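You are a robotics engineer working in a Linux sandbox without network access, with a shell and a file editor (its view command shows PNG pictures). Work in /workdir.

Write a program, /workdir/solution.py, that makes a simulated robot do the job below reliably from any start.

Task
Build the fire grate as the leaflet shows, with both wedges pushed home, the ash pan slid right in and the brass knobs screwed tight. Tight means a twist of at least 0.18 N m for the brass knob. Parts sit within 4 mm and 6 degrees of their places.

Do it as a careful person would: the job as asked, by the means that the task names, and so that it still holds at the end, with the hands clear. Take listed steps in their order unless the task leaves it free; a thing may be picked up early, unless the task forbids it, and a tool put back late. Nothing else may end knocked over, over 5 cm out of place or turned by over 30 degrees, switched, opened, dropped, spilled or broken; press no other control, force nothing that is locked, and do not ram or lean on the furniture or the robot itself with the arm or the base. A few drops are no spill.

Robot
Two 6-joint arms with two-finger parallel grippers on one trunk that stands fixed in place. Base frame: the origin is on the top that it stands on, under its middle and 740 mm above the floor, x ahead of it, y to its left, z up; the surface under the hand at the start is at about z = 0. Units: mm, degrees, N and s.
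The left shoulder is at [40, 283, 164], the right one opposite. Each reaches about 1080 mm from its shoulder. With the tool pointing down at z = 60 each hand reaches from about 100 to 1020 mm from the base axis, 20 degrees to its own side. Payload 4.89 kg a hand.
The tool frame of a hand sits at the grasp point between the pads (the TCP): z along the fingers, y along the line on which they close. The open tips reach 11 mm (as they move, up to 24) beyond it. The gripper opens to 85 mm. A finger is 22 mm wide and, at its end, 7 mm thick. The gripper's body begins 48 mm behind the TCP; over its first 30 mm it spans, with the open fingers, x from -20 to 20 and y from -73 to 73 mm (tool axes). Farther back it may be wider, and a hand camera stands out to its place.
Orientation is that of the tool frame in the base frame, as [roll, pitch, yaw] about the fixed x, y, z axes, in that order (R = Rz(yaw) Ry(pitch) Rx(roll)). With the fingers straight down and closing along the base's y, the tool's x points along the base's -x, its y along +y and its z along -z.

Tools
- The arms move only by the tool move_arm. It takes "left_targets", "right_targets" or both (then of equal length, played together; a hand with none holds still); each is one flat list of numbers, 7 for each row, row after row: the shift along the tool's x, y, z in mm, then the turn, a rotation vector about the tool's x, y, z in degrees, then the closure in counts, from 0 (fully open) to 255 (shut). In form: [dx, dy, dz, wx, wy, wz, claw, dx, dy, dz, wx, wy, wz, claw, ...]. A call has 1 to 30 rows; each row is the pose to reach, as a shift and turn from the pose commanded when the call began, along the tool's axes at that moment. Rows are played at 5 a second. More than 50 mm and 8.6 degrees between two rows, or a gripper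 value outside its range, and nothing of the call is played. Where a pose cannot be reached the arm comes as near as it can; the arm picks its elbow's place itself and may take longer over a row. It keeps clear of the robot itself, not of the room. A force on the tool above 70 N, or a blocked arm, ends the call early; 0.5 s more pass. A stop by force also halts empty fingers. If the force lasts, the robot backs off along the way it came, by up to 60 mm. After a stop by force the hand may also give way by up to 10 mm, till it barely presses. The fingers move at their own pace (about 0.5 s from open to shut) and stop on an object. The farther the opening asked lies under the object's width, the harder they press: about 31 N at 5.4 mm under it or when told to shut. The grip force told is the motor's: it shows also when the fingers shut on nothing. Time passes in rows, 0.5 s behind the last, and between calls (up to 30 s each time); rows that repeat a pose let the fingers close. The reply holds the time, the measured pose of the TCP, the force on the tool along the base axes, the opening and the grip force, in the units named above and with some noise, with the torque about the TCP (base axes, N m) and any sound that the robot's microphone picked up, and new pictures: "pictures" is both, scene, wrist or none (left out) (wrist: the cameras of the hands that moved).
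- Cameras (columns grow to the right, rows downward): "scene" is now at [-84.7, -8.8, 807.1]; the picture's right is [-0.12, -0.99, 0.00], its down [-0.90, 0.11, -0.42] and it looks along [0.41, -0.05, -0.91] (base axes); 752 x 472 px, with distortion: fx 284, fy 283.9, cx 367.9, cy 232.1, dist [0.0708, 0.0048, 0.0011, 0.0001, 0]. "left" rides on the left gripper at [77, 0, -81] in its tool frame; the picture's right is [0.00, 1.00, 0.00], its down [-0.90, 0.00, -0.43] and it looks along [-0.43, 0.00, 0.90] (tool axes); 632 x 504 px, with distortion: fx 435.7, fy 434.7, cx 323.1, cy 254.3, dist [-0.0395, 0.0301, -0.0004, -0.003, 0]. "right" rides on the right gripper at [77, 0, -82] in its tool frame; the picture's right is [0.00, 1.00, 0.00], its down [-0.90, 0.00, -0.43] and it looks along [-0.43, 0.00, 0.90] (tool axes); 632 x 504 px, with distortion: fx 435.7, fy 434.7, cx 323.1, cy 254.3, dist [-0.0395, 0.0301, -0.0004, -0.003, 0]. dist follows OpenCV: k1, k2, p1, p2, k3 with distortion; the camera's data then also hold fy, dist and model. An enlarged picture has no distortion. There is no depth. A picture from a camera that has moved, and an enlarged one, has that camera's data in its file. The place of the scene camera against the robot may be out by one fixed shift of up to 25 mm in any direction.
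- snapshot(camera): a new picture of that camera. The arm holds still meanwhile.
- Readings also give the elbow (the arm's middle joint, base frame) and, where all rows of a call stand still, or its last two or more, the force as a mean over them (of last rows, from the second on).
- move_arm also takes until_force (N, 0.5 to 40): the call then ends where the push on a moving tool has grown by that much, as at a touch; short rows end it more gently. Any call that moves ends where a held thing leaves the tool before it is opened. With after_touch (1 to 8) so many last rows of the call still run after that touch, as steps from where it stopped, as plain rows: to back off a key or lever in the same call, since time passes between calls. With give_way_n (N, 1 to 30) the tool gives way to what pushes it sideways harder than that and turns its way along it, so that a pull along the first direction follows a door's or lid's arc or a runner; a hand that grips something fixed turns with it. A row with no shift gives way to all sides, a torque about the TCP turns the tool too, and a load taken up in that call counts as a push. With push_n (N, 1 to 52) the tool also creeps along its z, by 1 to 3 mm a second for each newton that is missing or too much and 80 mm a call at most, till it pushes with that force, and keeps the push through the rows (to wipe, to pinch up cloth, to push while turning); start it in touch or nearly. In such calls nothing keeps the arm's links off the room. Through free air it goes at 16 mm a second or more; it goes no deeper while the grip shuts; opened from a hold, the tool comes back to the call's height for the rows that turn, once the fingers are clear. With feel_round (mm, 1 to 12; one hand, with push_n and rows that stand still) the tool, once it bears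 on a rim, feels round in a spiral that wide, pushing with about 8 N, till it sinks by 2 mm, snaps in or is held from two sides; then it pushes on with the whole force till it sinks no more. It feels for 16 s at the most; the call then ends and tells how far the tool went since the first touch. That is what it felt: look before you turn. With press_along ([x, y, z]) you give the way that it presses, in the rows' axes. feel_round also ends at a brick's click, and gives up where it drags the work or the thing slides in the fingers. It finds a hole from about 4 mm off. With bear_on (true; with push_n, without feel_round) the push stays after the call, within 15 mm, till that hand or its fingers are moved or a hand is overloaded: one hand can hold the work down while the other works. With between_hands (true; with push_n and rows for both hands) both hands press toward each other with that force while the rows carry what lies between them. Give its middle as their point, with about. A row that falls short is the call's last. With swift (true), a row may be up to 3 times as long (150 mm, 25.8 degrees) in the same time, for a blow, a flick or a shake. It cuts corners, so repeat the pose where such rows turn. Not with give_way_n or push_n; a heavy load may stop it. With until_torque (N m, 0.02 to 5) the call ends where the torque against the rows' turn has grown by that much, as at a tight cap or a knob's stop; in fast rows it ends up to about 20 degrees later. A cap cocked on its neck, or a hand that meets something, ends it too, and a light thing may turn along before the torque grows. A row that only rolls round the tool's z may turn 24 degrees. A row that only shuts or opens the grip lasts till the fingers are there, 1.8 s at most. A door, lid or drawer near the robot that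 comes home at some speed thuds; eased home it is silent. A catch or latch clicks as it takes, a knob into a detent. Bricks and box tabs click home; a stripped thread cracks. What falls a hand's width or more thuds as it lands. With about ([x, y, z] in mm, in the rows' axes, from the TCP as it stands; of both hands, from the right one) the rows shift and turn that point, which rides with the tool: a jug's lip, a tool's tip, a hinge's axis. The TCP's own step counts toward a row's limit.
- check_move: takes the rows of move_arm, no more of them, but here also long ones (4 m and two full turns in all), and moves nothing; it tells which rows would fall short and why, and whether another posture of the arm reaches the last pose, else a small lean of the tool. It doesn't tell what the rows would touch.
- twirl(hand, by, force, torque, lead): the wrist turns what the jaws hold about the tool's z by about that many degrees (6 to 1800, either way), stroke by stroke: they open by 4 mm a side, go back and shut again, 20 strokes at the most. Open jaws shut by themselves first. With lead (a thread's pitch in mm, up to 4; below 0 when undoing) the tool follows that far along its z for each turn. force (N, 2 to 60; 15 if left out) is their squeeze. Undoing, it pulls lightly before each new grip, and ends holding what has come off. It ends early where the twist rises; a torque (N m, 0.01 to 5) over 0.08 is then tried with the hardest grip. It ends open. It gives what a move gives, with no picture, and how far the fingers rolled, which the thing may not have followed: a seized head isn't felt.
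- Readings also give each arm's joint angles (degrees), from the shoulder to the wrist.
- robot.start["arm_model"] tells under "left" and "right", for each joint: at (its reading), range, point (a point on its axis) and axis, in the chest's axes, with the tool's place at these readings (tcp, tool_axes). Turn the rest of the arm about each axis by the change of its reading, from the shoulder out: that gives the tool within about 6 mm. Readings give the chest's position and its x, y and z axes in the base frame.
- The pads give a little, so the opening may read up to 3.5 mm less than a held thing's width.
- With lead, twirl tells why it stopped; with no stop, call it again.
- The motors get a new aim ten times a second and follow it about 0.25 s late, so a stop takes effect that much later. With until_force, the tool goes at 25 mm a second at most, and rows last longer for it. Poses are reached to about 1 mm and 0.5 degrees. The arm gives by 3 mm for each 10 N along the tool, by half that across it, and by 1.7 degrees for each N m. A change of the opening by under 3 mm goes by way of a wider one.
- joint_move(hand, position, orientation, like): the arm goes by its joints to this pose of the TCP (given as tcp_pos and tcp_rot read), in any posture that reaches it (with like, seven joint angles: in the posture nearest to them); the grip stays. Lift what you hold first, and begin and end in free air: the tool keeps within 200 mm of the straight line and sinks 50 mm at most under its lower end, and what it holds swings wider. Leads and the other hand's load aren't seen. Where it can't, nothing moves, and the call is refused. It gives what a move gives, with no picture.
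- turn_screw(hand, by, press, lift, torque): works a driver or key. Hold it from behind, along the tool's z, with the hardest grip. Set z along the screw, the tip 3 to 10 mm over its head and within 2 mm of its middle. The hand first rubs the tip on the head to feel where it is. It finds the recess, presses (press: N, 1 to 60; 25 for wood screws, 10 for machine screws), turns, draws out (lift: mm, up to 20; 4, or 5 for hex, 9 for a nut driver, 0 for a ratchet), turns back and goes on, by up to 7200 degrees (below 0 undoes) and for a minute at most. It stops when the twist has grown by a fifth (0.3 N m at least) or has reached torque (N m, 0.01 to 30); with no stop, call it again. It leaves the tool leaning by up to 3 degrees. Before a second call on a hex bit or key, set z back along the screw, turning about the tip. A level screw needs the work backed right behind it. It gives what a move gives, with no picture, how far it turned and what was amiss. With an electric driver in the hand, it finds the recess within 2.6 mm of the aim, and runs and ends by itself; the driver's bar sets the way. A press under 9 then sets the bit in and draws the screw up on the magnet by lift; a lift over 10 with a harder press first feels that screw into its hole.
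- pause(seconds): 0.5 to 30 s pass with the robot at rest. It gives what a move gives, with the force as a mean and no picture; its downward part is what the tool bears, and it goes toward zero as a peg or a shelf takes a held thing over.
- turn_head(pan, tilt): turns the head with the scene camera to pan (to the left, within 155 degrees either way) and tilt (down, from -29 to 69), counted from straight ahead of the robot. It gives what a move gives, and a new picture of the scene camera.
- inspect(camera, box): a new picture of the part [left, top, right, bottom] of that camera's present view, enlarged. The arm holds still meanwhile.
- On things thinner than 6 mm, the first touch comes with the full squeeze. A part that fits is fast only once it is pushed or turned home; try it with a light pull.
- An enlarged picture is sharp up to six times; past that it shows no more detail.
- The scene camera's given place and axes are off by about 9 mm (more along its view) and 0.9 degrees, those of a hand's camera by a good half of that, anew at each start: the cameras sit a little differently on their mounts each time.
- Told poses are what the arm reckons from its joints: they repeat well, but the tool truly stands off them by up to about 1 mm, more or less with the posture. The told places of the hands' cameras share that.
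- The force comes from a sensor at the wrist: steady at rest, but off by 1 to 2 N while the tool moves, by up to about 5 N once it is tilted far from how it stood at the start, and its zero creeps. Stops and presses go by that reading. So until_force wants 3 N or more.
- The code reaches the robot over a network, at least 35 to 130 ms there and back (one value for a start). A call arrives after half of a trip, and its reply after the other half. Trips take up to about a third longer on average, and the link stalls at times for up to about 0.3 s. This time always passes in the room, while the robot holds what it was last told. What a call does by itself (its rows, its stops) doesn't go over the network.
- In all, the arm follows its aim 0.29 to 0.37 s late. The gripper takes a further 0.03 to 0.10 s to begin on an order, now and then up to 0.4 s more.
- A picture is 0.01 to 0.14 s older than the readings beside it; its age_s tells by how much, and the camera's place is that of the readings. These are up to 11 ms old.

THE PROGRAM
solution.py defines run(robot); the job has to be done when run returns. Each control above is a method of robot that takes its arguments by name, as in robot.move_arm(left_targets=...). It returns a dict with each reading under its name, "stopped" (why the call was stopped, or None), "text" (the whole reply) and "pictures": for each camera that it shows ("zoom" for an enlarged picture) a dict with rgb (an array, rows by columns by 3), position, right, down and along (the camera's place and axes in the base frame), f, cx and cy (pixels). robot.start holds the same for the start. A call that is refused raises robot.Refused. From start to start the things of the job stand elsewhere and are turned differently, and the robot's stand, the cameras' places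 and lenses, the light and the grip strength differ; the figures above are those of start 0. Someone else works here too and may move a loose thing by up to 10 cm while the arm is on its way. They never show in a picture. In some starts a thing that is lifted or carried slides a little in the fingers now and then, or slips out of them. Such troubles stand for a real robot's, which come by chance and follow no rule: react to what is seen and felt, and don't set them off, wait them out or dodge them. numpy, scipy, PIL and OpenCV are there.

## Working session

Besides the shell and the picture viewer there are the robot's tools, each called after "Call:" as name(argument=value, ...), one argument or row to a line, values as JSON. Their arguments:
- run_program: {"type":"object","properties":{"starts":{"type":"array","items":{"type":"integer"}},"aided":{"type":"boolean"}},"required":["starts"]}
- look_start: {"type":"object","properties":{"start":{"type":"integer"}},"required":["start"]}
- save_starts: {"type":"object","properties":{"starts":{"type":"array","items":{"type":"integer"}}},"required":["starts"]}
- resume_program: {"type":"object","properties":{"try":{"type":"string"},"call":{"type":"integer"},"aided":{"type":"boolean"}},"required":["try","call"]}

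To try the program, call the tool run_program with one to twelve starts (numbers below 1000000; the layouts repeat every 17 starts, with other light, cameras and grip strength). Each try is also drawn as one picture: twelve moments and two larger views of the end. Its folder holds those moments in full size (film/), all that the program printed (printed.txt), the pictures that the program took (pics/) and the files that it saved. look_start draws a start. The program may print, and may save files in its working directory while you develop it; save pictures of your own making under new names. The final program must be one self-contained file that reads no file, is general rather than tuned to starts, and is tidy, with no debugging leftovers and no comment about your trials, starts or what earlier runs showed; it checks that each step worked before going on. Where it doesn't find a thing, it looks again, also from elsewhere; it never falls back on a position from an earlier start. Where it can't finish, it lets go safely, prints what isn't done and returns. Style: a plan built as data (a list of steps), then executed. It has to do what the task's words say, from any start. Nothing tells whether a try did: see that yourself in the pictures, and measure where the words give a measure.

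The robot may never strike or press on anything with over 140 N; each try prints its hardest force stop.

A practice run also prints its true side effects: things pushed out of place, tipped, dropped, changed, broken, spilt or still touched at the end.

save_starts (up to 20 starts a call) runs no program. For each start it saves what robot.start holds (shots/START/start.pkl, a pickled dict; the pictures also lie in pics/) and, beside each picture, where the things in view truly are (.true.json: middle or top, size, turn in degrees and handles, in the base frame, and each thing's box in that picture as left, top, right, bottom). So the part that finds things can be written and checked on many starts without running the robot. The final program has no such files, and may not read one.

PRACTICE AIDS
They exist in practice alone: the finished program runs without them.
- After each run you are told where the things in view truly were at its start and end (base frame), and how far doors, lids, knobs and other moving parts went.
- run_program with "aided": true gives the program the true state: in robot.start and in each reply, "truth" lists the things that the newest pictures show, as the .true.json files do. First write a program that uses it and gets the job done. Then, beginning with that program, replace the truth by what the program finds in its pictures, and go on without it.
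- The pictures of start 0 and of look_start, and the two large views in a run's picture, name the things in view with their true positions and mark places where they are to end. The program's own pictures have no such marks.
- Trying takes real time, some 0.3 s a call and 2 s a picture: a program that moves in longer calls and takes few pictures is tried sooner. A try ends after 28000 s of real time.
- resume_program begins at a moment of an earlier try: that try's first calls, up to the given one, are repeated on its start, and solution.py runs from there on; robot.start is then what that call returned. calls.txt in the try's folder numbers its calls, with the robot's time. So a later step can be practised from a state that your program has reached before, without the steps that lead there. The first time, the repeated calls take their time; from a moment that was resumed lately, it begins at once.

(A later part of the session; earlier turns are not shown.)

```bash
cd /workdir && cat src/a_geom.py src/b_shape.py src/c_parts.py
```

```text
import math
from collections import Counter, namedtuple
from functools import cached_property, lru_cache
from itertools import islice, product

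import cv2
import numpy as np
from scipy.optimize import least_squares
from scipy.spatial import ConvexHull
from scipy.spatial.distance import cdist
from scipy.spatial.transform import Rotation

# ---------------------------------------------------------------------------
# Poses (4 x 4 matrices, mm) and arm kinematics (degrees)
# ---------------------------------------------------------------------------

X, Y, Z = np.eye(3)
HANDS = ("left", "right")


def pose(p=(0, 0, 0), R=None):
    T = np.eye(4)
    T[:3, 3] = p
    if R is not None:
        T[:3, :3] = R
    return T


def shift(x=0.0, y=0.0, z=0.0):
    return pose((x, y, z))


def turn(axis, degrees):
    return pose(R=cv2.Rodrigues(np.asarray(axis, float) * math.radians(degrees))[0])


def flat(x, y, yaw, z=0.0):
    return shift(x, y, z) @ turn(Z, yaw)


def inv(T):
    return pose(-T[:3, :3].T @ T[:3, 3], T[:3, :3].T)


def carry(T, points):
    return np.asarray(points, float) @ T[:3, :3].T + T[:3, 3]


def twist(v):
    """The pose for a shift (mm) and a rotation vector (degrees)."""
    return pose(v[:3], cv2.Rodrigues(np.radians(np.asarray(v[3:6], float)))[0])


def untwist(T):
    return np.r_[T[:3, 3], Rotation.from_matrix(T[:3, :3]).as_rotvec(degrees=True)]


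def gap(A, B):
    """Distance and angle between two poses."""
    v = untwist(inv(A) @ B)
    return np.linalg.norm(v[:3]), np.linalg.norm(v[3:])


def unit(v):
    return np.asarray(v, float) / np.linalg.norm(v)


def wrap(a):
    return (a + 180.0) % 360.0 - 180.0


def heading(v):
    return math.degrees(math.atan2(v[1], v[0]))


DOWN = pose(R=np.diag([-1.0, 1.0, -1.0]))
MIRROR = np.diag([1.0, -1.0, 1.0, 1.0])
JOINT_LOW = np.array([-170.0, -95.0, 2.0, -66.0, -170.0, -175.0])
JOINT_HIGH = np.array([170.0, 112.0, 159.0, 273.0, 170.0, 175.0])
UPPER_ARM, FOREARM, WRIST_SIDE, WRIST_AHEAD, WRIST_TO_TCP = 425.0, 392.0, 134.0, 100.0, 242.0
# Base, shoulder, upper arm, elbow, forearm and the three wrist links: how many balls, and their radius.
LINKS = ((5, 68), (4, 63), (11, 58), (4, 63), (12, 48), (5, 46), (4, 46), (4, 44))
BALL_LINKS = np.repeat(np.arange(len(LINKS)), [count for count, _ in LINKS])
FIXED_BALLS = LINKS[0][0] + 1
BALL_RADII = np.array([LINKS[link][1] for link in BALL_LINKS], float)
BALL_WEIGHTS = np.vstack([np.linspace(*np.eye(9)[i:i + 2], count) for i, (count, _) in enumerate(LINKS)])


class Kinematics:
    """Elbow-up kinematics of one arm; the left arm is the right one mirrored."""

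    def __init__(self, hand, root):
        self.root = np.asarray(root, float)
        self.mirror = MIRROR if hand == "left" else np.eye(4)

    def polar(self, T):
        """A tool pose as swing, reach, height, pitch, fifth and sixth joint; None if too near."""
        L = self.mirror @ pose(-self.root) @ T @ self.mirror
        wrist = L[:3, 3] - WRIST_TO_TCP * L[:3, 2]
        square = wrist[0] ** 2 + wrist[1] ** 2 - WRIST_SIDE ** 2
        if square < 1.0:
            return None
        reach = math.sqrt(square)
        swing = wrap(heading(wrist) - heading((reach, WRIST_SIDE)))
        L = turn(Z, -swing) @ L
        z = L[:3, 2]
        pitch = heading((-z[2], -z[0]))
        fifth = 90.0 - math.degrees(math.asin(np.clip(z[1], -1, 1)))
        rest = turn(X, fifth - 90.0) @ turn(Y, -pitch) @ L
        return np.array([swing, reach, wrist[2], pitch, fifth, -heading(-rest[:3, 0])])

    def from_polar(self, c):
        swing, reach, height, pitch, fifth, sixth = c
        L = (turn(Z, swing) @ shift(reach, WRIST_SIDE, height) @ turn(Y, pitch) @ turn(X, 90.0 - fifth)
             @ turn(Z, -sixth) @ DOWN @ shift(z=WRIST_TO_TCP))
        return pose(self.root) @ self.mirror @ L @ self.mirror

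    def joints(self, T):
        """The joint angles for a tool pose, or None if it is out of reach."""
        c = self.polar(T)
        if c is None:
            return None
        swing, reach, height, pitch, fifth, sixth = c
        a = reach - WRIST_AHEAD * math.cos(math.radians(pitch))
        b = height + WRIST_AHEAD * math.sin(math.radians(pitch))
        cosine = (a * a + b * b - UPPER_ARM ** 2 - FOREARM ** 2) / (2 * UPPER_ARM * FOREARM)
        if abs(cosine) > 1:
            return None
        elbow = math.acos(cosine)
        shoulder = heading((b, a)) - heading((UPPER_ARM + FOREARM * cosine, FOREARM * math.sin(elbow)))
        elbow = math.degrees(elbow)
        q = np.array([swing, shoulder, elbow, shoulder + elbow - pitch, fifth, sixth])
        return q if np.all(q > JOINT_LOW) and np.all(q < JOINT_HIGH) else None

    def balls(self, q, T):
        """The links as a chain of balls (x, y, z, radius), in the order of LINKS."""
        shoulder, forearm = math.radians(q[1]), math.radians(q[1] + q[2])
        elbow = UPPER_ARM * np.array([math.sin(shoulder), 0, math.cos(shoulder)])
        wrist = elbow + FOREARM * np.array([math.sin(forearm), 0, math.cos(forearm)])
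        knots = carry(pose(self.root) @ self.mirror @ turn(Z, q[0]),
                      [-150 * Z, 10 * Z, 160 * Y, elbow + 160 * Y, elbow + 20 * Y, wrist, wrist + 146 * Y])
        knots = np.r_[knots, carry(T, [-(WRIST_TO_TCP + 12) * Z, -150 * Z])]
        return np.c_[BALL_WEIGHTS @ knots, BALL_RADII]


# ---------------------------------------------------------------------------
# Shapes: unions of convex solids, with sample points along their edges
# ---------------------------------------------------------------------------

def box(x0, x1, y0, y1, z0, z1):
    return np.array([(x, y, z) for x in (x0, x1) for y in (y0, y1) for z in (z0, z1)], float)


def stack(*levels):
    """A solid through centred rectangles, each given as (z, half length, half width)."""
    return np.array([(i * a, j * b, z) for z, a, b in levels for i in (-1, 1) for j in (-1, 1)], float)


def lathe(*levels, sides=24):
    """A round solid through circles, each given as (z, radius)."""
    angles = np.arange(sides) * 2 * math.pi / sides
    return np.array([(r * math.cos(a), r * math.sin(a), z) for z, r in levels for a in angles])


def plate(outline, half):
    """An outline in x and z, given a thickness along y."""
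    return np.array([(x, y, z) for x, z in outline for y in (-half, half)], float)


def eye(radius, hole, corners, z0, z1):
    """A round boss with a regular hole that is 2 * hole across its flats."""
    step = 2 * math.pi / corners
    solids = []
    for k in range(corners):
        rim = [(radius, (k - 0.5 + i * corners / 24) * step) for i in range(24 // corners + 1)]
        rim += [(hole / math.cos(step / 2), (k + i) * step) for i in (-0.5, 0.5)]
        solids.append(np.array([(r * math.cos(a), r * math.sin(a), z) for r, a in rim for z in (z0, z1)]))
    return solids


def moved(solids, x=0.0, y=0.0, z=0.0):
    return [s + (x, y, z) for s in solids]


def both_sides(solids, axis=0):
    return solids + [s * (1 - 2 * np.eye(3)[axis]) for s in solids]


BALL = lathe((-0.97, 0.4), (-0.4, 0.97), (0.4, 0.97), (0.97, 0.4), sides=8)


class Shape:
    def __init__(self, solids, spacing=3.0):
        self.solids = solids
        self.corners = np.vstack(solids)
        self.middle = (self.corners.min(0) + self.corners.max(0)) / 2
        self.half = self.corners.max(0) - self.middle
        self.radius = np.linalg.norm(self.corners - self.middle, axis=1).max()
        planes, samples = [], []
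        for solid in solids:
            hull = ConvexHull(solid)
            planes.append(np.unique(hull.equations.round(5), axis=0))
            for face, neighbours in enumerate(hull.neighbors):
                for k, other in enumerate(neighbours):
                    n1, n2 = hull.equations[face, :3], hull.equations[other, :3]
                    if other > face and n1 @ n2 < 0.9995:
                        a, b = solid[np.delete(hull.simplices[face], k)]
                        count = max(1, round(np.linalg.norm(b - a) / spacing))
                        samples += [(a + (b - a) * (i + 0.5) / count, unit(b - a), n1, n2) for i in range(count)]
        self.planes = np.vstack(planes)
        self.first_plane = np.cumsum([0] + [len(p) for p in planes[:-1]])
        p, tangent, n1, n2 = np.array(samples).transpose(1, 0, 2)
        cosine = np.sum(n1 * n2, 1, keepdims=True)
        open_air = np.ones(len(p), bool)
        for n, m in ((n1, n2), (n2, n1)):
            into_face = (cosine * n - m) / np.sqrt(1 - cosine ** 2)
            open_air &= self.distance(p + 0.2 * into_face + 0.05 * n) > 0
        self.points, self.tangents, self.n1, self.n2 = p[open_air], tangent[open_air], n1[open_air], n2[open_air]
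        self.sharp = cosine[open_air, 0] < 0.85
        self.cloud = np.r_[self.points, self.corners]

    def distance(self, points):
        """Roughly how far points lie outside the shape; negative inside."""
        heights = points @ self.planes[:, :3].T + self.planes[:, 3]
        return np.maximum.reduceat(heights, self.first_plane, axis=1).min(1)

    def nearest(self, points, limit):
        """The least distance to any of the points, if under the limit."""
        points = points[np.all(np.abs(points - self.middle) < self.half + limit, 1)]
        return min(limit, self.distance(points).min()) if len(points) else limit

    def hides(self, points, viewer, swell):
        """Which points the shape hides from a viewer; all in the shape's own axes."""
        rays = viewer - points
        along = np.clip(np.sum((self.middle - points) * rays, 1) / np.sum(rays * rays, 1), 0, 1)
        hidden = np.linalg.norm(points + along[:, None] * rays - self.middle, axis=1) < self.radius + 2 * abs(swell)
        if hidden.any():
            height = points[hidden] @ self.planes[:, :3].T + self.planes[:, 3] - swell
            rise = rays[hidden] @ self.planes[:, :3].T + 1e-9
            t = -height / rise
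            enter = np.maximum.reduceat(np.where(rise < 0, t, 0), self.first_plane, axis=1).clip(0)
            leave = np.minimum.reduceat(np.where(rise > 0, t, 1), self.first_plane, axis=1).clip(None, 1)
            hidden[hidden] = ((enter < leave) & (leave < 1)).any(1)
        return hidden


# ---------------------------------------------------------------------------
# The kit. The frame's x runs across the grate and its y from front to back.
# ---------------------------------------------------------------------------

SIDE, FRONT, SLOT, NOTCH = 122.0, -97.0, 93.0, 31.0


def frame_solids():
    lug = [stack((48, 5.8, 6.8), (65.2, 5.8, 6.8)), stack((77.2, 5.8, 6.8), (81, 5.8, 6.8), (87, 2.9, 3.5)),
           *both_sides([box(-5.8, 5.8, 3.4, 6.8, 65.2, 77.2)], 1)]
    cheek = np.array([(x, y, z) for x in (94.3, 113.8) for y, z in ((2, 40), (6.8, 40), (6.8, 82), (5, 82), (2, 75.5))])
    slot = [*both_sides([cheek], 1), box(94.3, 113.8, -6.8, 6.8, 34.4, 40),
            plate([(105.5, 40), (113.8, 40), (113.8, 81), (110, 81), (105.5, 72)], 2)]
    side = [box(109, 135.5, -90, 99.8, 0, 7.5), box(116.6, 127.5, -87, 86.3, 34.2, 48),
            box(114.3, 129.8, 86.3, 99.8, 7.5, 48), *moved(lug, SIDE), *moved(slot, y=SLOT),
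            *moved(eye(13.3, 6.3, 4, 0, 55.8), SIDE, FRONT)]
    tooth = stack((47.8, 8.9, 4.8), (52, 8.9, 4.8), (56, 6.1, 4.8))
    bearer = [box(-116.6, 116.6, -4.8, 4.8, 34.6, 47.8)] + [tooth + X * (i - 3.5) * NOTCH for i in range(8)]
    return both_sides(side) + both_sides(moved(bearer, y=45), 1) + [box(-109, 109, 72.2, 79.8, 0.5, 8)]


def bar_solids():
    cuts = [[(54.6, 5), (52.8, 14.6)], [(65.7, 8.9), (60, 16.7)], [(73.1, 18.7), (64.7, 22.8)],
            [(79.3, 37.3), (70.4, 39.9)]]
    half = [plate(a + b, 5.9) for a, b in zip(cuts, cuts[1:])]
    half.append(plate([(27.5, 0), (36.7, 0), (39.2, 2), (39.2, 5), (27.5, 5)], 5.9))
    return both_sides(half) + [stack((5, 54.6, 5.9), (14.6, 52.8, 5.9))]


def keeper_solids():
    end = [box(128.8, 141.6, -11.3, 11.3, 0, 8), *both_sides([box(115, 128.8, 7.8, 11.3, 0, 8)], 1)]
    return both_sides(end) + [box(-115, 115, -11.3, 11.3, 0, 8)]


def fireback_solids():
    half = [(103, 0), (105, 4), (105, 60.6), (101, 68.6), (93, 74.8), (75, 82.2), (55, 87.1), (35, 90), (12, 91.6)]
    return [plate(half + [(-x, z) for x, z in half], 1.4)]


def pan_solids():
    outer, inner = ([(97.6 * i + r * math.cos(a), 51.6 * j + r * math.sin(a))
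                     for k, (i, j) in enumerate(((1, 1), (-1, 1), (-1, -1), (1, -1)))
                     for a in np.radians(90 * k + np.arange(0, 91, 30))] for r in (8, 6.5))
    section = (outer, 12), (outer, 23.8), (inner, 23.8), (inner, 0.3)
    walls = [np.array([(*ring[k], z) for k in (i - 1, i) for ring, z in section]) for i in range(len(outer))]
    return walls + [np.array([(*p, z) for p in inner for z in (0.3, 2)]), box(-6.7, 6.7, -96, -59, 10, 18.5),
                    lathe((1, 10.8), (24.6, 10.8), (26.6, 8.3)) - 96 * Y]


def holder_solids(half_length, height):
    return [box(-half_length, half_length, -16, 16, 0, height), box(-half_length - 22, half_length + 22, -12, 12, 0, 3)]


SHAPES = {kind: Shape(solids, spacing) for kind, solids, spacing in (
    ("frame", frame_solids(), 3.0),
    ("bar", bar_solids(), 3.0),
    ("keeper", keeper_solids(), 3.0),
    ("wedge", [box(-6.8, 6.8, -6.7, 6.7, 0, 17.8), plate([(6.8, 0), (6.8, 12.4), (48.5, 6.6), (48.5, 0)], 2.6)], 1.5),
    ("fireback", fireback_solids(), 3.0),
    ("pan", pan_solids(), 4.0),
    ("post", [stack((0, 4, 4), (4, 5.8, 5.8), (104.2, 5.8, 5.8), (107.8, 4.3, 4.3)),
              lathe((54, 9), (58, 11.3), (61.8, 11.4)), lathe((107, 2.9), (128, 2.9), (129, 2.1), sides=16)], 2.0),
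    ("plain rail", both_sides(moved(eye(13, 6.8, 4, 0, 12), SIDE)) + [box(-111, 111, -5.7, 5.7, 0.5, 11)], 3.0),
    ("twisted rail", both_sides(moved(eye(10.9, 3.7, 12, 0, 12), SIDE)) + [box(-113, 113, -4.6, 4.6, 1.4, 10.6)], 3.0),
    ("knob", [lathe((0, 8.9), (5.2, 8.9), (7.2, 6.9)),
              lathe(*[(20.4 - 14 * math.cos(a), 14 * math.sin(a)) for a in np.radians(np.arange(25, 180, 15))],
                    sides=16)], 3.0),
    ("fireback holder", holder_solids(60, 31), 3.0),
    ("post holder", holder_solids(48, 30), 3.0),
    ("table", [box(-400, 400, -600, 600, -30, 0)], 20.0),
    ("leaflet", [plate([(-2, 0), (148, 265), (152, 0)], 210)], 10.0),
    ("mast", [lathe((0, 54), (80, 54), sides=12) - 5 * X, box(-120, 80, -28, 28, 76, 116),
              np.r_[lathe((100, 24), sides=8), lathe((750, 24), sides=8) - 200 * X]], 10.0),
)}


def finger_reach(opening):
    """How far the finger tips stand out beyond the TCP."""
    return math.sqrt(57.15 ** 2 - (opening / 2 - 5) ** 2) - 32.5


@lru_cache(maxsize=None)
def gripper_shape(opening):
    h, tip = opening / 2, finger_reach(opening)
    knuckle = max(h + 34, 67)
    sections = [(7.5, h, h + 13.5, tip - 33), (14.5, h, h + 32, tip - 43), (18, h / 2, h + 37, tip - 52),
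                (21, 0, knuckle, -64), (21, 0, knuckle, -78), (21, 0, 38, -100)]
    link = np.array([(i * x, y, z) for x, y0, y1, z in sections for i in (-1, 1) for y in (y0, y1)])
    finger = [box(-11, 11, h, h + 6.5, tip - 37.5, tip), box(-7.5, 7.5, h, h + 13.5, tip - 37.5, tip - 6), link]
    body = [stack((-48, 21, 40), (-78, 30, 40), (-104, 38, 30)), lathe((-104, 39), (-142, 39), sides=8),
            box(-56, -30, -22, 22, -126, -84), box(64, 102, -17, 17, -122, -80), box(30, 80, -17, 17, -142, -110)]
    return Shape(both_sides(finger, 1) + body, 12.0)


class Body:
    """Something with a pose, which may ride on another body."""

    def __init__(self, kind, local, on=None):
        self.kind, self.local, self.on = kind, local, on
        self.shape = SHAPES.get(kind)

    @property
    def T(self):
        return self.local if self.on is None else self.on.T @ self.local

    def put(self, T, on=None):
        self.local, self.on = T if on is None else inv(on.T) @ T, on

    @property
    def middle(self):
        return carry(self.T, self.shape.middle)

    @property
    def lowest(self):
        return carry(self.T, self.shape.corners)[:, 2].min()


def separation(a, b, limit):
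    L = inv(a.T) @ b.T
    if np.linalg.norm(carry(L, b.shape.middle) - a.shape.middle) > a.shape.radius + b.shape.radius + limit:
        return limit
    return b.shape.nearest(carry(inv(L), a.shape.cloud), a.shape.nearest(carry(L, b.shape.cloud), limit))
```

```bash
cd /workdir && cat src/f_rig.py
```

```text
# ---------------------------------------------------------------------------
# The robot: readings, clearance, paths and pictures
# ---------------------------------------------------------------------------

OPEN = 85
ROOMY = 30.0
ROW_MM, ROW_DEGREES, CALL_ROWS = 45.0, 7.8, 22
LINK_MARGIN, OWN_ARM_MARGIN, OTHER_ARM_MARGIN = 8.0, 32.0, 18.0


class Trouble(Exception):
    """Something went otherwise than planned."""


def camera_pose(picture):
    u, _, v = np.linalg.svd(np.c_[picture["right"], picture["down"], picture["along"]])
    return pose(picture["position"], u @ v)


def between(A, B, share):
    return A @ twist(share * untwist(inv(A) @ B))


def raised(T, mm):
    return shift(z=mm) @ T


def ball_gap(a, b):
    return (cdist(a[:, :3], b[:, :3]) - a[:, 3:] - b[:, 3]).min()


class Posture:
    """An arm with its tool at T; `load` is a kind of thing and its pose in the tool's axes."""

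    def __init__(self, arm, T, opening, load=None):
        self.q = arm.kinematics.joints(T)
        self.gripper = Body("gripper", T)
        self.gripper.shape = gripper_shape(round(np.clip(opening, 0, OPEN)))
        self.bodies = [self.gripper] + ([Body(load[0], T @ load[1])] if load else [])
        self.balls = np.full((1, 4), -1e4) if self.q is None else arm.kinematics.balls(self.q, T)

    @cached_property
    def dots(self):
        """The gripper, and then any load, as balls of no size."""
        return [np.pad(carry(b.T, b.shape.cloud[thinned(len(b.shape.cloud), 200)]), ((0, 0), (0, 1))) for b in self.bodies]

    @cached_property
    def whole(self):
        """All of it as balls; a load may come nearer to the other arm than the hand itself."""
        return np.vstack([self.balls, self.dots[0], *(dots - (0, 0, 0, 12) for dots in self.dots[1:])])


class Arm(Body):
    def __init__(self, hand, start):
        super().__init__("arm", np.eye(4))
        root = np.add(start["chest position"], start["arm_model"][hand]["point"][0])
        self.hand, self.side, self.kinematics = hand, np.sign(root[1]), Kinematics(hand, root)
        self.read(start)
        self.aim, self.jaws, self.held, self.other = self.T, OPEN, None, None
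        self.nominal_mount = inv(self.T) @ camera_pose(start["pictures"][hand])
        self.mount = Body("mount", self.nominal_mount)

    def read(self, reply):
        position, angles, self.force, self.torque, self.opening = (
            np.array(reply[f"{self.hand}_{key}"], float)
            for key in ("tcp_pos", "tcp_rot", "contact_force", "wrist_torque", "opening"))
        self.local = pose(position, Rotation.from_euler("xyz", angles, degrees=True).as_matrix())

    def posture(self, T=None):
        """The arm with its present grip, where it is or at T."""
        load = self.held and (self.held.kind, self.held.local)
        return Posture(self, self.T if T is None else T, max(self.opening, self.jaws), load)

    @cached_property
    def stands(self):
        """Postures to wait in, the best first; the later ones swing the shoulder out of the way."""
        places = ((2, 460, 410), (-25, 460, 410), (2, 330, 640), (30, 330, 640), (60, 330, 560), (-40, 260, 720),
                  (-75, 380, 500), (-110, 380, 500), (100, 260, 720))
        return [Posture(self, self.kinematics.from_polar((*place, 0, 90, 0)), OPEN) for place in places]

    @property
    def base(self):
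        return self.stands[0].balls[:FIXED_BALLS]


class Rig:
    def __init__(self, robot):
        self.robot = robot
        self.arms = [Arm(hand, robot.start) for hand in HANDS]
        self.arms[0].other, self.arms[1].other = self.arms[::-1]
        self.head = Body("mount", camera_pose(robot.start["pictures"]["scene"]))
        self.overview = self.view(robot.start["pictures"]["scene"], None)
        self.bodies = [Body("mast", np.eye(4))]
        self.wall = math.inf

    def call(self, name, **arguments):
        try:
            reply = getattr(self.robot, name)(**arguments)
        except self.robot.Refused as refusal:
            raise Trouble(f"{name} was refused: {refusal}") from refusal
        for arm in self.arms:
            if f"{arm.hand}_tcp_pos" in reply:
                arm.read(reply)
        return reply

    # Clearance

    def clearance(self, posture, other, ignore=(), limit=ROOMY):
        """The room in mm around a posture, less the margins; `other` holds the balls of the other arm."""
        if posture.q is None:
            return -ROOMY
        balls, dots, whole = posture.balls, np.vstack(posture.dots), posture.whole
        moving = balls[BALL_LINKS > 0]
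        room = min(limit, 5 * (np.minimum(posture.q - JOINT_LOW, JOINT_HIGH - posture.q).min() - 2),
                   self.wall - (whole[FIXED_BALLS:, 1] + whole[FIXED_BALLS:, 3].clip(0)).max() - LINK_MARGIN,
                   (moving[:, 2] - moving[:, 3]).min() - LINK_MARGIN,
                   ball_gap(dots, balls[BALL_LINKS < 6]) - LINK_MARGIN,
                   ball_gap(np.r_[posture.dots[0], balls[BALL_LINKS > 4]], balls[BALL_LINKS < 3]) - OWN_ARM_MARGIN,
                   ball_gap(whole, other) - OTHER_ARM_MARGIN)
        for body in self.bodies:
            if room > 0 and body not in ignore and body.on not in self.arms:
                room = min(separation(mine, body, room) for mine in posture.bodies)
                near = moving[np.linalg.norm(moving[:, :3] - body.middle, axis=1) < body.shape.radius + 110]
                if len(near):
                    local = carry(inv(body.T), near[:, :3])
                    distance = np.maximum(body.shape.distance(local), np.linalg.norm(
                        (np.abs(local - body.shape.middle) - body.shape.half).clip(0), axis=1))
                    room = min(room, (distance - near[:, 3]).min() - LINK_MARGIN)
        return room

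    # Paths

    def leg_is_clear(self, arm, other, a, b, margin):
        distance, angle = gap(arm.kinematics.from_polar(a), arm.kinematics.from_polar(b))
        length, done = max(distance + 3 * angle, 4 * np.abs(b - a)[[0, 3, 4, 5]].max(), 1.0), 0.0
        while True:
            room = self.clearance(arm.posture(arm.kinematics.from_polar(a + (b - a) * done / length)), other)
            if room < margin or done == length:
                return room >= margin
            done = min(length, done + max(room, 5.0))

    def route(self, arm, goal, other):
        """A clear path to the goal past a posture of the other arm, or None."""
        first, last = (min(12.0, self.clearance(arm.posture(T), other.whole) - 1.0) for T in (arm.aim, goal))
        if last <= -1:
            return None
        a, b = arm.kinematics.polar(arm.aim), arm.kinematics.polar(goal)
        up, rng = np.eye(6)[2], np.random.default_rng(0)
        hub = np.array([25, 430, 380, 0, 90, (a[5] + b[5]) / 2])
        level = [[a + up * max(0, height - a[2]), b + up * max(0, height - b[2])]
                 for height in (min(a[2], b[2]), *(max(a[2], b[2]) + np.arange(0, 200, 30)))]
        roundabout = [[end + rng.uniform(0, 1, 6) * rng.integers(0, 2, 6) * (hub - end) for end in (a, b)]
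                      for _ in range(100)]
        for margin, ways in ((22.0, level), (max(2.0, min(first, last)), level + roundabout)):
            for p, q in ways:
                legs = (a, p, first), (p, q, margin), (q, b, last)
                if all(self.leg_is_clear(arm, other.whole, *leg) for leg in legs[::2] + legs[1:2]):
                    return [arm.kinematics.from_polar(c) for leg in legs for c in np.linspace(*leg[:2], 25)]
        return None

    def stands_clear_of(self, arm, postures):
        """The arm's waiting postures that leave room for these postures of the other one."""
        for stand in arm.stands:
            if (all(ball_gap(p.whole, stand.whole) > OTHER_ARM_MARGIN + 1 for p in postures)
                    and self.clearance(stand, arm.other.base) > 5):
                yield stand

    def travel(self, arm, goal, later=()):
        """Goes through free air to the goal. The other arm first makes way for that and for the later postures."""
        for stand in self.stands_clear_of(arm.other, [arm.posture(goal), *later]):
            path = self.route(arm, goal, stand)
            if path and self.reach(arm.other, stand.gripper.T):
                return self.follow(arm, path)
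        raise Trouble(f"there is no clear way for the {arm.hand} arm")

    def reach(self, arm, goal):
        """Goes to the goal if the way is clear while the other arm stays. True if it is there."""
        if sum(gap(arm.T, goal)) < 4:
            return True
        path = self.route(arm, goal, arm.other.posture())
        if path:
            self.follow(arm, path)
        return path is not None

    def park(self, arm):
        if not self.reach(arm, arm.stands[0].gripper.T):
            self.travel(arm, arm.stands[0].gripper.T)

    def follow(self, arm, path, pace=1.0):
        """Plays a path that starts and ends gently, and checks that the arm got there."""
        path = [arm.aim, *path]
        effort = np.cumsum([0] + [max(np.divide(gap(A, B), (ROW_MM, ROW_DEGREES))) + 1e-9
                                  for A, B in zip(path, path[1:])])
        speeds = [1.0]
        while sum(speeds) * pace < effort[-1] or len(speeds) < 2:
            speeds = [min(1.0, 0.4 * (i + 1), 0.3 * (len(speeds) - i + 1)) for i in range(len(speeds) + 1)]
        marks = np.interp(np.cumsum(speeds[:-1]) / sum(speeds) * effort[-1], effort, np.arange(len(path)))
        rows = [between(path[int(m)], path[int(m) + 1], m % 1) for m in marks] + [path[-1]] * 2
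        for chunk in np.array_split(rows, math.ceil(len(rows) / CALL_ROWS)):
            stopped = self.play(arm, chunk)["stopped"]
            distance, angle = gap(arm.T, chunk[-1])
            if stopped or distance > 8 or angle > 3:
                raise Trouble(f"the {arm.hand} arm ended {distance:.0f} mm short ({stopped or 'no stop was told'})")

    def play(self, arm, poses, **options):
        rows = [float(v) for T in poses for v in (*untwist(inv(arm.aim) @ T), round(255 * (1 - arm.jaws / OPEN)))]
        far = gap(arm.aim, poses[-1])[0] > 120
        reply = self.call("move_arm", **{f"{arm.hand}_targets": rows}, **options)
        unsure = far or reply["stopped"] or "push_n" in options or gap(arm.T, poses[-1])[0] > 3
        arm.aim = arm.T if unsure else between(poses[-1], arm.T, 0.4)
        return reply

    def touch(self, arm, goal, force, step=3.0):
        """Moves straight toward the goal until the push grows by the force. True if it did."""
        distance, angle = gap(arm.aim, goal)
        count = int(np.clip(max(distance / step, angle / 5), 1, 28)) + 1
        poses = [between(arm.aim, goal, (i + 1) / count) for i in range(count)]
        return bool(self.play(arm, poses, until_force=force)["stopped"])

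    def set_jaws(self, arm, opening):
        arm.jaws = min(opening, OPEN)
        self.play(arm, [arm.aim] * 2)

    # Pictures

    def view(self, picture, arm):
        tool = np.eye(4)
        if arm:
            tool = pose(arm.T[:3, 3], (camera_pose(picture) @ inv(arm.nominal_mount))[:3, :3])
        postures = [each.posture() for each in self.arms]
        return View(picture, tool, arm.mount if arm else self.head, np.vstack([p.balls for p in postures]),
                    [p.gripper for p in postures])

    def snap(self, arm):
        return self.view(self.call("snapshot", camera=arm.hand)["pictures"][arm.hand], arm)

    def zoom(self, point, width, arm=None):
        """An enlarged picture, from the head or a hand, that is about `width` mm wide at the point."""
        camera, T = (arm.hand, arm.T @ arm.mount.T) if arm else ("scene", self.head.T)
        lens = self.robot.start["pictures"][camera]
        size, local = np.array(lens["rgb"].shape[1::-1]), carry(inv(T), point)
        half = size / 2 * np.clip(width * lens["f"] / np.linalg.norm(local) / size[0], 1 / 6, 1)
        centre = np.clip(lens["f"] * local[:2] / local[2] + (lens["cx"], lens["cy"]), half, size - half)
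        frame = [int(v) for v in (*(centre - half), *(centre + half))]
        return self.view(self.call("inspect", camera=camera, box=frame)["pictures"]["zoom"], arm)

    def aim_camera(self, arm, point, bearings, dip, distance, postures=()):
        """Points a hand's camera at a point along about one of the bearings, clear of the other arm's postures."""
        present = arm.other.posture()
        other = np.vstack([p.whole for p in (present, *postures)])
        screens = [body for body in self.bodies if body.kind in SCREENS]
        choices = sorted(product(range(-90, 91, 15), (0, -15, 15, -30), (1, 0.8, 1.25), bearings),
                         key=lambda c: abs(c[0]) + 2 * abs(c[1]) + 100 * abs(c[2] - 1))
        for swerve, lean, scale, bearing in choices:
            camera = (pose(point) @ turn(Z, bearing + swerve + 90) @ turn(X, 90 + max(20, dip + lean))
                      @ shift(z=-distance * scale))
            goal = camera @ inv(arm.nominal_mount)
            posture = arm.posture(goal)
            ray = np.pad(np.linspace(point, camera[:3, 3], 20)[2:-2], ((0, 0), (0, 1)))
            if (ball_gap(ray, np.r_[posture.balls, present.balls]) > 10 and self.clearance(posture, other) > 15
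                    and all(body.shape.nearest(carry(inv(body.T), ray[:, :3]), 10) >= 10 for body in screens)
                    and self.reach(arm, goal)):
                return True
        return False

    def look_at(self, arm, point, bearing, dip=65, distance=400):
        """A picture of a point from about the given direction, or None if the hand has no such view."""
        return self.snap(arm) if self.aim_camera(arm, point, [bearing], dip, distance) else None
```

```bash
cd /workdir && cat src/g_survey.py src/h_plan.py
```

```text
# ---------------------------------------------------------------------------
# Looking over the table
# ---------------------------------------------------------------------------

ON_TABLE = {"pan": 1, "keeper": 1, "plain rail": 1, "twisted rail": 1, "bar": 7, "knob": 2, "wedge": 2}
PARTS = {"fireback": 1, "post": 2, **ON_TABLE}
LAID_OUT = {"fireback holder": 1, "post holder": 1, **ON_TABLE}
WALL_GAP = 8.0
# Spots on the hand's own half of the table (from the table's middle), each with the bearing to look along.
SURVEY_ROUNDS = ([(-200, 170, -160), (-130, 340, 135), (-30, 470, 90), (210, 340, 10)],
                 [(200, 480, 70), (30, 280, 0), (-150, 500, 120), (-280, 250, 170), (-200, 0, -130)])


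class Bench(Rig):
    """The rig, and what it knows of the things on the table."""

    def __init__(self, robot):
        super().__init__(robot)
        self.table = Body("table", shift(350))
        self.leaflet = Body("leaflet", shift(550))
        self.frame = Body("frame", shift(350))
        self.lost = []
        self.searches = 0

    def parts(self, kind=None):
        return [body for body in self.bodies if body.kind in PARTS and kind in (None, body.kind)]

    # The first look round

    def survey(self):
        self.get_bearings()
        views = self.head_views()
        for spots in SURVEY_ROUNDS:
            views += self.hand_views(spots)
            chart = Chart(views, self.table, self.bodies)
            found = [body for kind, count in LAID_OUT.items() for body in chart.find(kind, count)]
            missing = Counter(PARTS) - Counter(body.kind for body in found)
            if not missing:
                break
        for body in found:
            body.put(body.T @ turn(Z, 180 * (body.kind == "fireback" and body.T[0, 1] < 0)))
        self.bodies += found
        self.lost = [Body(kind, self.table.T) for kind in missing.elements()]
        self.search_table(views)

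    def get_bearings(self):
        """Finds the table, the wall, the leaflet and the frame, and calibrates the cameras on the frame."""
        for body in (self.leaflet, self.table):
            scan(sights_of([self.overview], [body], self.bodies), sliding(body, 200, 5), 9, 15000)
            self.bodies += [body] * (body is self.leaflet)
        self.place_wall(doubt=30)
        for arm in self.arms:
            self.park(arm)
        self.bodies.append(self.frame)
        for swerve in (0, 30, -30):
            self.frame.local = self.find_frame()
            bearings = np.add((90, 0, -90, -180), swerve)
            left, right = (self.circle(arm, self.frame.middle, arm.side * bearings, 65) for arm in self.arms)
            views = [self.zoom(self.frame.middle, 520), *left, *right]
            if min(len(left), len(right)) > 1 and calibrate(views, self.frame) > 0.7:
                break
            self.head.local = camera_pose(self.robot.start["pictures"]["scene"])
            for arm in self.arms:
                arm.mount.local = arm.nominal_mount
        else:
            raise Trouble("the cameras do not agree on the frame")
        views = [self.overview, *self.head_views()]
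        for body in (self.leaflet, self.table):
            scan(sights_of(views, [body], self.bodies), sliding(body, 60, 3), 5, 2000)
            adjust(sights_of(views, [body], self.bodies), [sliding(body, 10, 2)], (6, 4, 3, 2))
            if support(sights_of(views, [body], self.bodies)) < 0.35:
                raise Trouble(f"the {body.kind} was not found")
        self.place_wall(doubt=0)

    def place_wall(self, doubt):
        self.wall = carry(self.table.T, self.table.shape.half * Y)[1] + WALL_GAP - doubt

    def find_frame(self):
        middle = self.table.T[:3, 3]
        for arm in (None, *self.arms):
            view, trials = self.look_at(arm, middle, 0, distance=480) if arm else self.zoom(middle, 750), []
            for yaw in range(0, 360, 90) if view else ():
                frame = Body("frame", pose(middle) @ turn(Z, yaw))
                scan(sights_of([view], [frame]), sliding(frame, 200, 50), 10, 20000)
                level = frame.T
                adjust(sights_of([view], [frame]), [Slack(frame, (8, 8, 15, 1, 1, 3))], (8, 6, 4, 3, 2, 1.5))
                trials.append((support(sights_of([view], [frame])), yaw, level))
            print('   frame', [round(t[0], 2) for t in trials])  #DBG
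            if arm:
                self.park(arm)
            if trials and max(trials)[0] > 0.7:
                return max(trials)[2]
        raise Trouble("the frame was not found")

    def head_views(self):
        return [self.zoom(carry(self.table.T, (x, y, 0)), 900) for x in (190, -170) for y in (-270, 270)]

    def hand_views(self, spots):
        views = []
        for arm in self.arms:
            views += [self.look_at(arm, carry(self.table.T, (x, arm.side * y, 0)), arm.side * bearing)
                      for x, y, bearing in spots]
            self.park(arm)
        return list(filter(None, views))

    def circle(self, arm, spot, bearings, dip):
        """A hand's pictures of one spot from several sides."""
        views = [self.look_at(arm, spot, bearing, dip, 340) for bearing in bearings]
        self.park(arm)
        return list(filter(None, views))

    # Looking again

    def lose(self, part):
        part.put(part.T)
        self.bodies.remove(part)
        self.lost.append(part)

    def has_moved(self, body, views):
        """Whether the views show that a body is not where it is thought to be."""
        double = Body(body.kind, body.T)
        sights = sights_of(views, [double], [other for other in self.bodies if other is not body])
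        if not well_seen(sights):
            return False
        share = settle(sights, floating(double, 2, 3))
        drift = np.abs(carry(double.T, body.shape.corners) - carry(body.T, body.shape.corners)).max()
        if share < 0.65 or drift > 3: print('   doubt', body.kind, body.middle.round(), round(share, 2), round(drift, 1))  #DBG
        return share < 0.55 or drift > 4.5

    def refind_frame(self, views):
        before = self.frame.local
        scan(sights_of(views, [self.frame], self.bodies), sliding(self.frame, 120, 45), 9, 20000)
        if refit(views, [self.frame], self.bodies, 5, 3) < BORNE_OUT:
            self.frame.local = before

    def search(self, views):
        """Checks the known things against the views, and looks in them for the lost ones."""
        if self.has_moved(self.frame, views):
            self.refind_frame(views)
        for part in self.parts():
            if part.on not in self.arms and self.has_moved(part, views):
                self.lose(part)
        self.dump('search', views)  #DBG
        for part in sorted(self.lost, key=lambda part: -part.shape.radius) * min(2, len(self.lost)):
            found = part in self.lost and Clues(views, self.table, self.bodies, part.kind == "knob").find(part)
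            if found:
                self.lost.remove(part)
                self.bodies.append(found)

    def search_around(self, point):
        """Searches one spot, from other sides each time."""
        self.searches += 1
        spot, bearings = np.r_[point[:2], 30], np.arange(90, -200, -120) + 45 * self.searches % 120
        near, far = sorted(self.arms, key=lambda arm: -arm.side * spot[1])
        views = self.circle(near, spot, near.side * bearings, 60) + self.circle(far, spot, far.side * bearings[1:], 60)
        self.search([self.zoom(spot, 560), *views])

    def search_table(self, views):
        """Follows up what views of the whole table leave unexplained, until nothing is lost."""
        for spot in Clues(views, self.table, self.bodies).spots(6) if self.lost else ():
            if self.lost:
                self.search_around(spot)

    def take_stock(self, spot):
        """Looks at what lies around a spot, and farther afield while anything is lost."""
        self.search_around(spot)
        for part in list(self.lost):
            if part in self.lost and math.dist(part.middle[:2], spot[:2]) > 80:
                self.search_around(part.middle)
        if self.lost:
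            self.search_table(self.head_views() + self.hand_views(sum(SURVEY_ROUNDS, [])))


# ---------------------------------------------------------------------------
# Choosing a hand and a grasp
# ---------------------------------------------------------------------------

# A place to pinch a part: the fingers close along the y of `at`, and their tips go `depth` beyond it.
Pinch = namedtuple("Pinch", "at width depth cost")
# `take` and `hold` are the tool's pose in the part's axes before and after the fingers have closed.
# A part is only fitted with a steady grasp.
Grasp = namedtuple("Grasp", "take hold width steady cost")
# The poses of a part on its way to somewhere, the first of them in free air.
Way = namedtuple("Way", "poses cost")
Move = namedtuple("Move", "part arm grasp opening lift way cost")

ENDWISE, EDGEWISE = turn(Z, 90), turn(X, 90)


def pinches(width, depth, places, facing=np.eye(4)):
    return [Pinch(shift(x, y, z) @ facing, width, depth, cost) for x, y, z, cost in places]


def along(offsets, z, per_mm, cost=0.0):
    return [(x, 0, z, cost + per_mm * abs(x)) for x in sorted({s * x for x in offsets for s in (-1, 1)})]


PINCHES = {
    "bar": (pinches(11.8, 6, along((0, 12, 23, 34, 45), 10, 0.03)) + pinches(11.8, 12, along((71,), 30, 0.07))
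            + pinches(11.8, 1, along((0, 23), 10, 0.03, 1.5))),
    "keeper": pinches(22.6, 4, along((0, 15.5, 31, 46.5), 4, 0.08)),
    "wedge": pinches(13.4, 6, [(-2, 0, 9, 0)]),
    "fireback": pinches(5, 10, along((0, 20), 74, 0.08)),
    "pan": pinches(14, 10, [(0, -73.3, 14, 0)], ENDWISE),
    "post": pinches(11.6, 14, [(0, 0, 88, 0)]) + pinches(11.6, 14, [(0, 0, 88, 0)], ENDWISE),
    "plain rail": pinches(11.4, 5, along((0, 15.5, 46.5), 6, 0.08)),
    "twisted rail": pinches(11, 6, along((0, 15, 35), 6, 0.08)),
    "knob": [p for yaw in range(0, 180, 30) for p in pinches(28, 12, [(0, 0, 20.4, 0)], turn(Z, yaw))],
}
# Pinches that only serve to get a part out of an awkward place or pose.
MAKESHIFTS = {
    "bar": pinches(14.6, 5, along((33, 45), 7.3, 0.05), EDGEWISE) + pinches(9.6, 5, along((0, 14), 9.8, 0, 2), EDGEWISE),
    "keeper": pinches(22.6, 4, along((75, 100), 4, 0.08)) + pinches(8, 8, along((0, 35), 4, 0), EDGEWISE),
    "wedge": pinches(5.2, 4, [(30, 0, 4.5, 1)]) + pinches(10.7, 4, [(30, 0, 5.3, 1)], EDGEWISE),
    "fireback": pinches(77, 4, along((99,), 38.4, 0), EDGEWISE),
    "post": [p for yaw in (0, 90) for p in pinches(11.6, 6, [(0, 0, 40, 1), (0, 0, 14, 3)], turn(Z, yaw))],
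    "plain rail": pinches(11.4, 5, along((77.5, 95), 6, 0.08)) + pinches(10.5, 5, along((0, 35), 5.8, 0), EDGEWISE),
    "twisted rail": pinches(11, 6, along((70, 95), 6, 0.08)) + pinches(11, 6, along((0, 35), 6, 0), EDGEWISE),
}
PITCHES = sorted(range(-165, 181, 15), key=abs)
ROLLS = {"bar": (0, -10, 10, -20, 20)}
ROLLING = ("post", "knob")
PAD = 11.0
APPROACH = 75.0
# How far a part is lifted straight up, and then back along the fingers.
LIFTS = ((30, 30), (30, 10), (85, 10))


def grasps(part):
    """The ways to take hold of a part as it lies, the best first."""
    spin = turn(Z, heading(part.T[2]) if part.kind in ROLLING and abs(part.T[2, 2]) < 0.9 else 0)
    T, found, proper = part.T @ spin, [], PINCHES[part.kind]
    for (index, pinch), pitch, roll in product(enumerate(proper + MAKESHIFTS.get(part.kind, [])), PITCHES,
                                               ROLLS.get(part.kind, (0,))):
        square = pinch.at @ turn(Y, pitch)
        slope, cant, upright, height = (T @ square)[2]
        lean = math.degrees(math.acos(np.clip(upright, -1, 1)))
        if lean < 50:
            height -= 1.5 + (pinch.width / 2 + 11) * abs(cant + math.sin(math.radians(roll)))
            edge = PAD * (np.clip(height / (pinch.depth * upright + PAD * abs(slope)), 0.2, 1) if lean > 25 else 1)
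            depth = min(pinch.depth, (height - edge * abs(slope)) / upright)
            cost = pinch.cost + 0.05 * lean + 0.25 * abs(roll) + 0.3 * (pinch.depth - depth)
            steady = index < len(proper) and (pitch == 0 or part.kind != "knob")
            for flip in (0, 180) if depth > -2 else ():
                tool = flat(np.sign(slope) * (PAD - edge), 0, flip, finger_reach(pinch.width) - depth) @ DOWN
                found.append(Grasp(spin @ square @ turn(X, roll) @ tool, square @ tool, pinch.width, steady, cost))
    return sorted(found, key=lambda grasp: grasp.cost)


def lifting(tool, lift):
    return [raised(tool, lift[0]), raised(tool, lift[0]) @ shift(z=-lift[1])]


def stepped(poses, step):
    """The poses, with others between them at about the given spacing."""
    shares = [np.arange(0, 1, step / (gap(A, B)[0] + 1)) for A, B in zip(poses, poses[1:])]
    return [between(A, B, share) for A, B, each in zip(poses, poses[1:], shares) for share in each] + [poses[-1]]


class Planner(Bench):
    def __init__(self, robot):
        super().__init__(robot)
        self.failed = []

    def room_for(self, arm, postures, part=None):
        room = 10.0
        for posture in postures:
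            room = self.clearance(posture, arm.other.base, [part], room) if room > 0 else room
        return room

    def weigh(self, part, arm, grasp, ways):
        """The best move with this hand and grasp, or None. Without any ways, the part is only lifted."""
        tool, width, load = part.T @ grasp.take, grasp.width, (part.kind, inv(grasp.hold))
        if arm.kinematics.joints(tool) is None:
            return None
        for play in (22, 14, 9, 5):
            taking = [Posture(arm, tool @ shift(z=-back), width + play) for back in (0, 12, 25, 50, APPROACH)]
            room = self.room_for(arm, taking, part)
            if room > play / 4:
                break
        if room < 0.7 or separation(taking[0].gripper, part, 1) < 0:
            return None
        for lift in LIFTS:
            lifted = [Posture(arm, T, width, load) for T in lifting(tool, lift)]
            if self.room_for(arm, lifted[1:], part) > 4:
                break
        else:
            return None
        cost = grasp.cost + 2 / room + 5 / play + 3 * sum(a is arm and sum(gap(T, tool)) < 25 for a, T in self.failed)
        move, best = Move(part, arm, grasp, min(OPEN, width + play), lift, None, cost), None
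        for way in ways or [Way([lifted[-1].bodies[1].T], 0)]:
            tools = [P @ grasp.hold for P in way.poses]
            if best and best.cost < cost + way.cost + 0.5 or any(arm.kinematics.joints(T) is None for T in tools):
                continue
            placing = [Posture(arm, tools[-1], width + 6), *(Posture(arm, T, width) for T in stepped(tools, 20)),
                       Posture(arm, tools[0], width, load)]
            room = min(self.room_for(arm, placing, part), 8 * placing[0].gripper.lowest, 8 * taking[0].gripper.lowest)
            stand = room > 0.7 and next(self.stands_clear_of(arm.other, taking + lifted), None)
            if stand and any(self.stands_clear_of(arm.other, placing)):
                stretch = sum(max(0, 50 - p.q[2]) for p in (taking[0], placing[0]))
                total = (cost + way.cost + 2 / room + 0.05 * stretch + 0.002 * abs(taking[0].q[5] - placing[0].q[5])
                         + 0.004 * (taking[0].q[0] + placing[0].q[0]) + (stand is not arm.other.stands[0]))
                if best is None or total < best.cost:
                    best = move._replace(way=way, cost=total)
        return best

    def choose(self, parts, ways, steady=True):
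        """The best move that brings one of the parts along one of the ways, or None."""
        best = None
        for part in parts:
            for grasp, arm in product(grasps(part), self.arms):
                if best and best.cost < grasp.cost + 1.5:
                    break
                move = self.weigh(part, arm, grasp, ways) if grasp.steady or not steady else None
                if move and (best is None or move.cost < best.cost):
                    best = move
        return best

    # Passing a part from hand to hand

    def meeting_poses(self, giver, hold, take):
        """Poses for a part at which both hands point about equally far down, preferably not over the frame."""
        up, sideways = -unit(hold[:3, 2] + take[:3, 2]), giver.side * unit(take[:3, 2] - hold[:3, 2])
        axes = pose((hold[:3, 3] + take[:3, 3]) / 2, np.c_[np.cross(sideways, up), sideways, up])
        spots = sorted(product((300, 400, 500), (-260, -130, 0, 130, 260), (0, -30, 30), (130, 230)),
                       key=lambda s: s[3] + abs(s[2]) - min(250, math.dist(s[:2], self.frame.middle[:2])))
        return [flat(*spot) @ inv(axes) for spot in spots]

    def meeting(self, part, giver, hold, width, ways):
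        """Where a hand can hold out a part, and the other hand's move from there; or None."""
        taker, found, before = giver.other, None, (part.local, part.on)
        fingers = Posture(giver, hold, width + 10).gripper
        for grasp in grasps(Body(part.kind, shift(z=100))):
            approach = [grasp.take @ shift(z=-back) for back in (0, 25, APPROACH)]
            if (found or not grasp.steady or grasp.cost > 2.4 or abs(hold[:3, 2] @ grasp.take[:3, 2] + 0.15) > 0.65
                    or min(separation(Posture(taker, T, grasp.width + 22).gripper, fingers, 8) for T in approach) < 8):
                continue
            for T in self.meeting_poses(giver, hold, grasp.take):
                giving = Posture(giver, T @ hold, width, (part.kind, inv(hold)))
                if self.clearance(giving, taker.base, [part]) > 15 and all(
                        self.clearance(p, giving.balls, [part]) > 10 and self.clearance(giving, p.balls, [part]) > 10
                        for p in (Posture(taker, T @ each, grasp.width + 22) for each in approach)):
                    part.put(T)
                    move = self.weigh(part, taker, grasp, ways)
                    found = move and (T, move)
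                    break
        part.local, part.on = before
        return found

    def choose_giver(self, parts, ways):
        """A move that lifts one of the parts so that the other hand can take it along one of the ways, or None."""
        for part in parts:
            moves = (self.weigh(part, arm, grasp, []) for grasp, arm in product(grasps(part), self.arms))
            for move in sorted(islice(filter(None, moves), 24), key=lambda move: move.cost):
                if self.meeting(part, move.arm, move.grasp.hold, move.grasp.width, ways):
                    return move
        return None

    # Setting a part aside

    def free_spots(self, part, shunned=()):
        """Ways to set a part down upright on the bare table, within easy reach."""
        others = [body for body in (*self.bodies, *shunned) if body is not part]
        spots = sorted(product(range(170, 640, 35), range(-490, 491, 35)),
                       key=lambda p: math.hypot(p[0] - 380, 0.6 * p[1]) + 0.3 * math.dist(p, part.middle[:2]))
        ways, taken = [], []
        for spot, yaw in product(spots, (0, 90, 45, 135)):
            trial = Body(part.kind, flat(*spot, yaw) @ shift(*-part.shape.middle[:2]))
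            corners = carry(inv(self.table.T) @ trial.T, trial.shape.corners)
            if (len(taken) < 14 and all(math.dist(spot, other) > 90 or yaw != turned for other, turned in taken)
                    and np.all(np.abs(corners[:, :2]) < self.table.shape.half[:2] - 40)
                    and all(separation(trial, other, 20) >= 20 for other in others)
                    and self.handy(trial, part)):
                taken.append((spot, yaw))
                for T in (trial.T, flat(*spot, yaw + 180) @ shift(*-part.shape.middle[:2])):
                    ways.append(Way([raised(T, 60), raised(T, 20), T], 0.1 * len(taken)))
        if not ways:
            raise Trouble(f"there is no free spot for the {part.kind}")
        return ways

    def handy(self, trial, part):
        """Whether a hand could take the part by its best grasp, if it lay as `trial` does."""
        return any(self.room_for(arm, [Posture(arm, trial.T @ grasp.take, grasp.width + 14)], part) > 4
                   for grasp in grasps(trial)[:2] for arm in self.arms)
```

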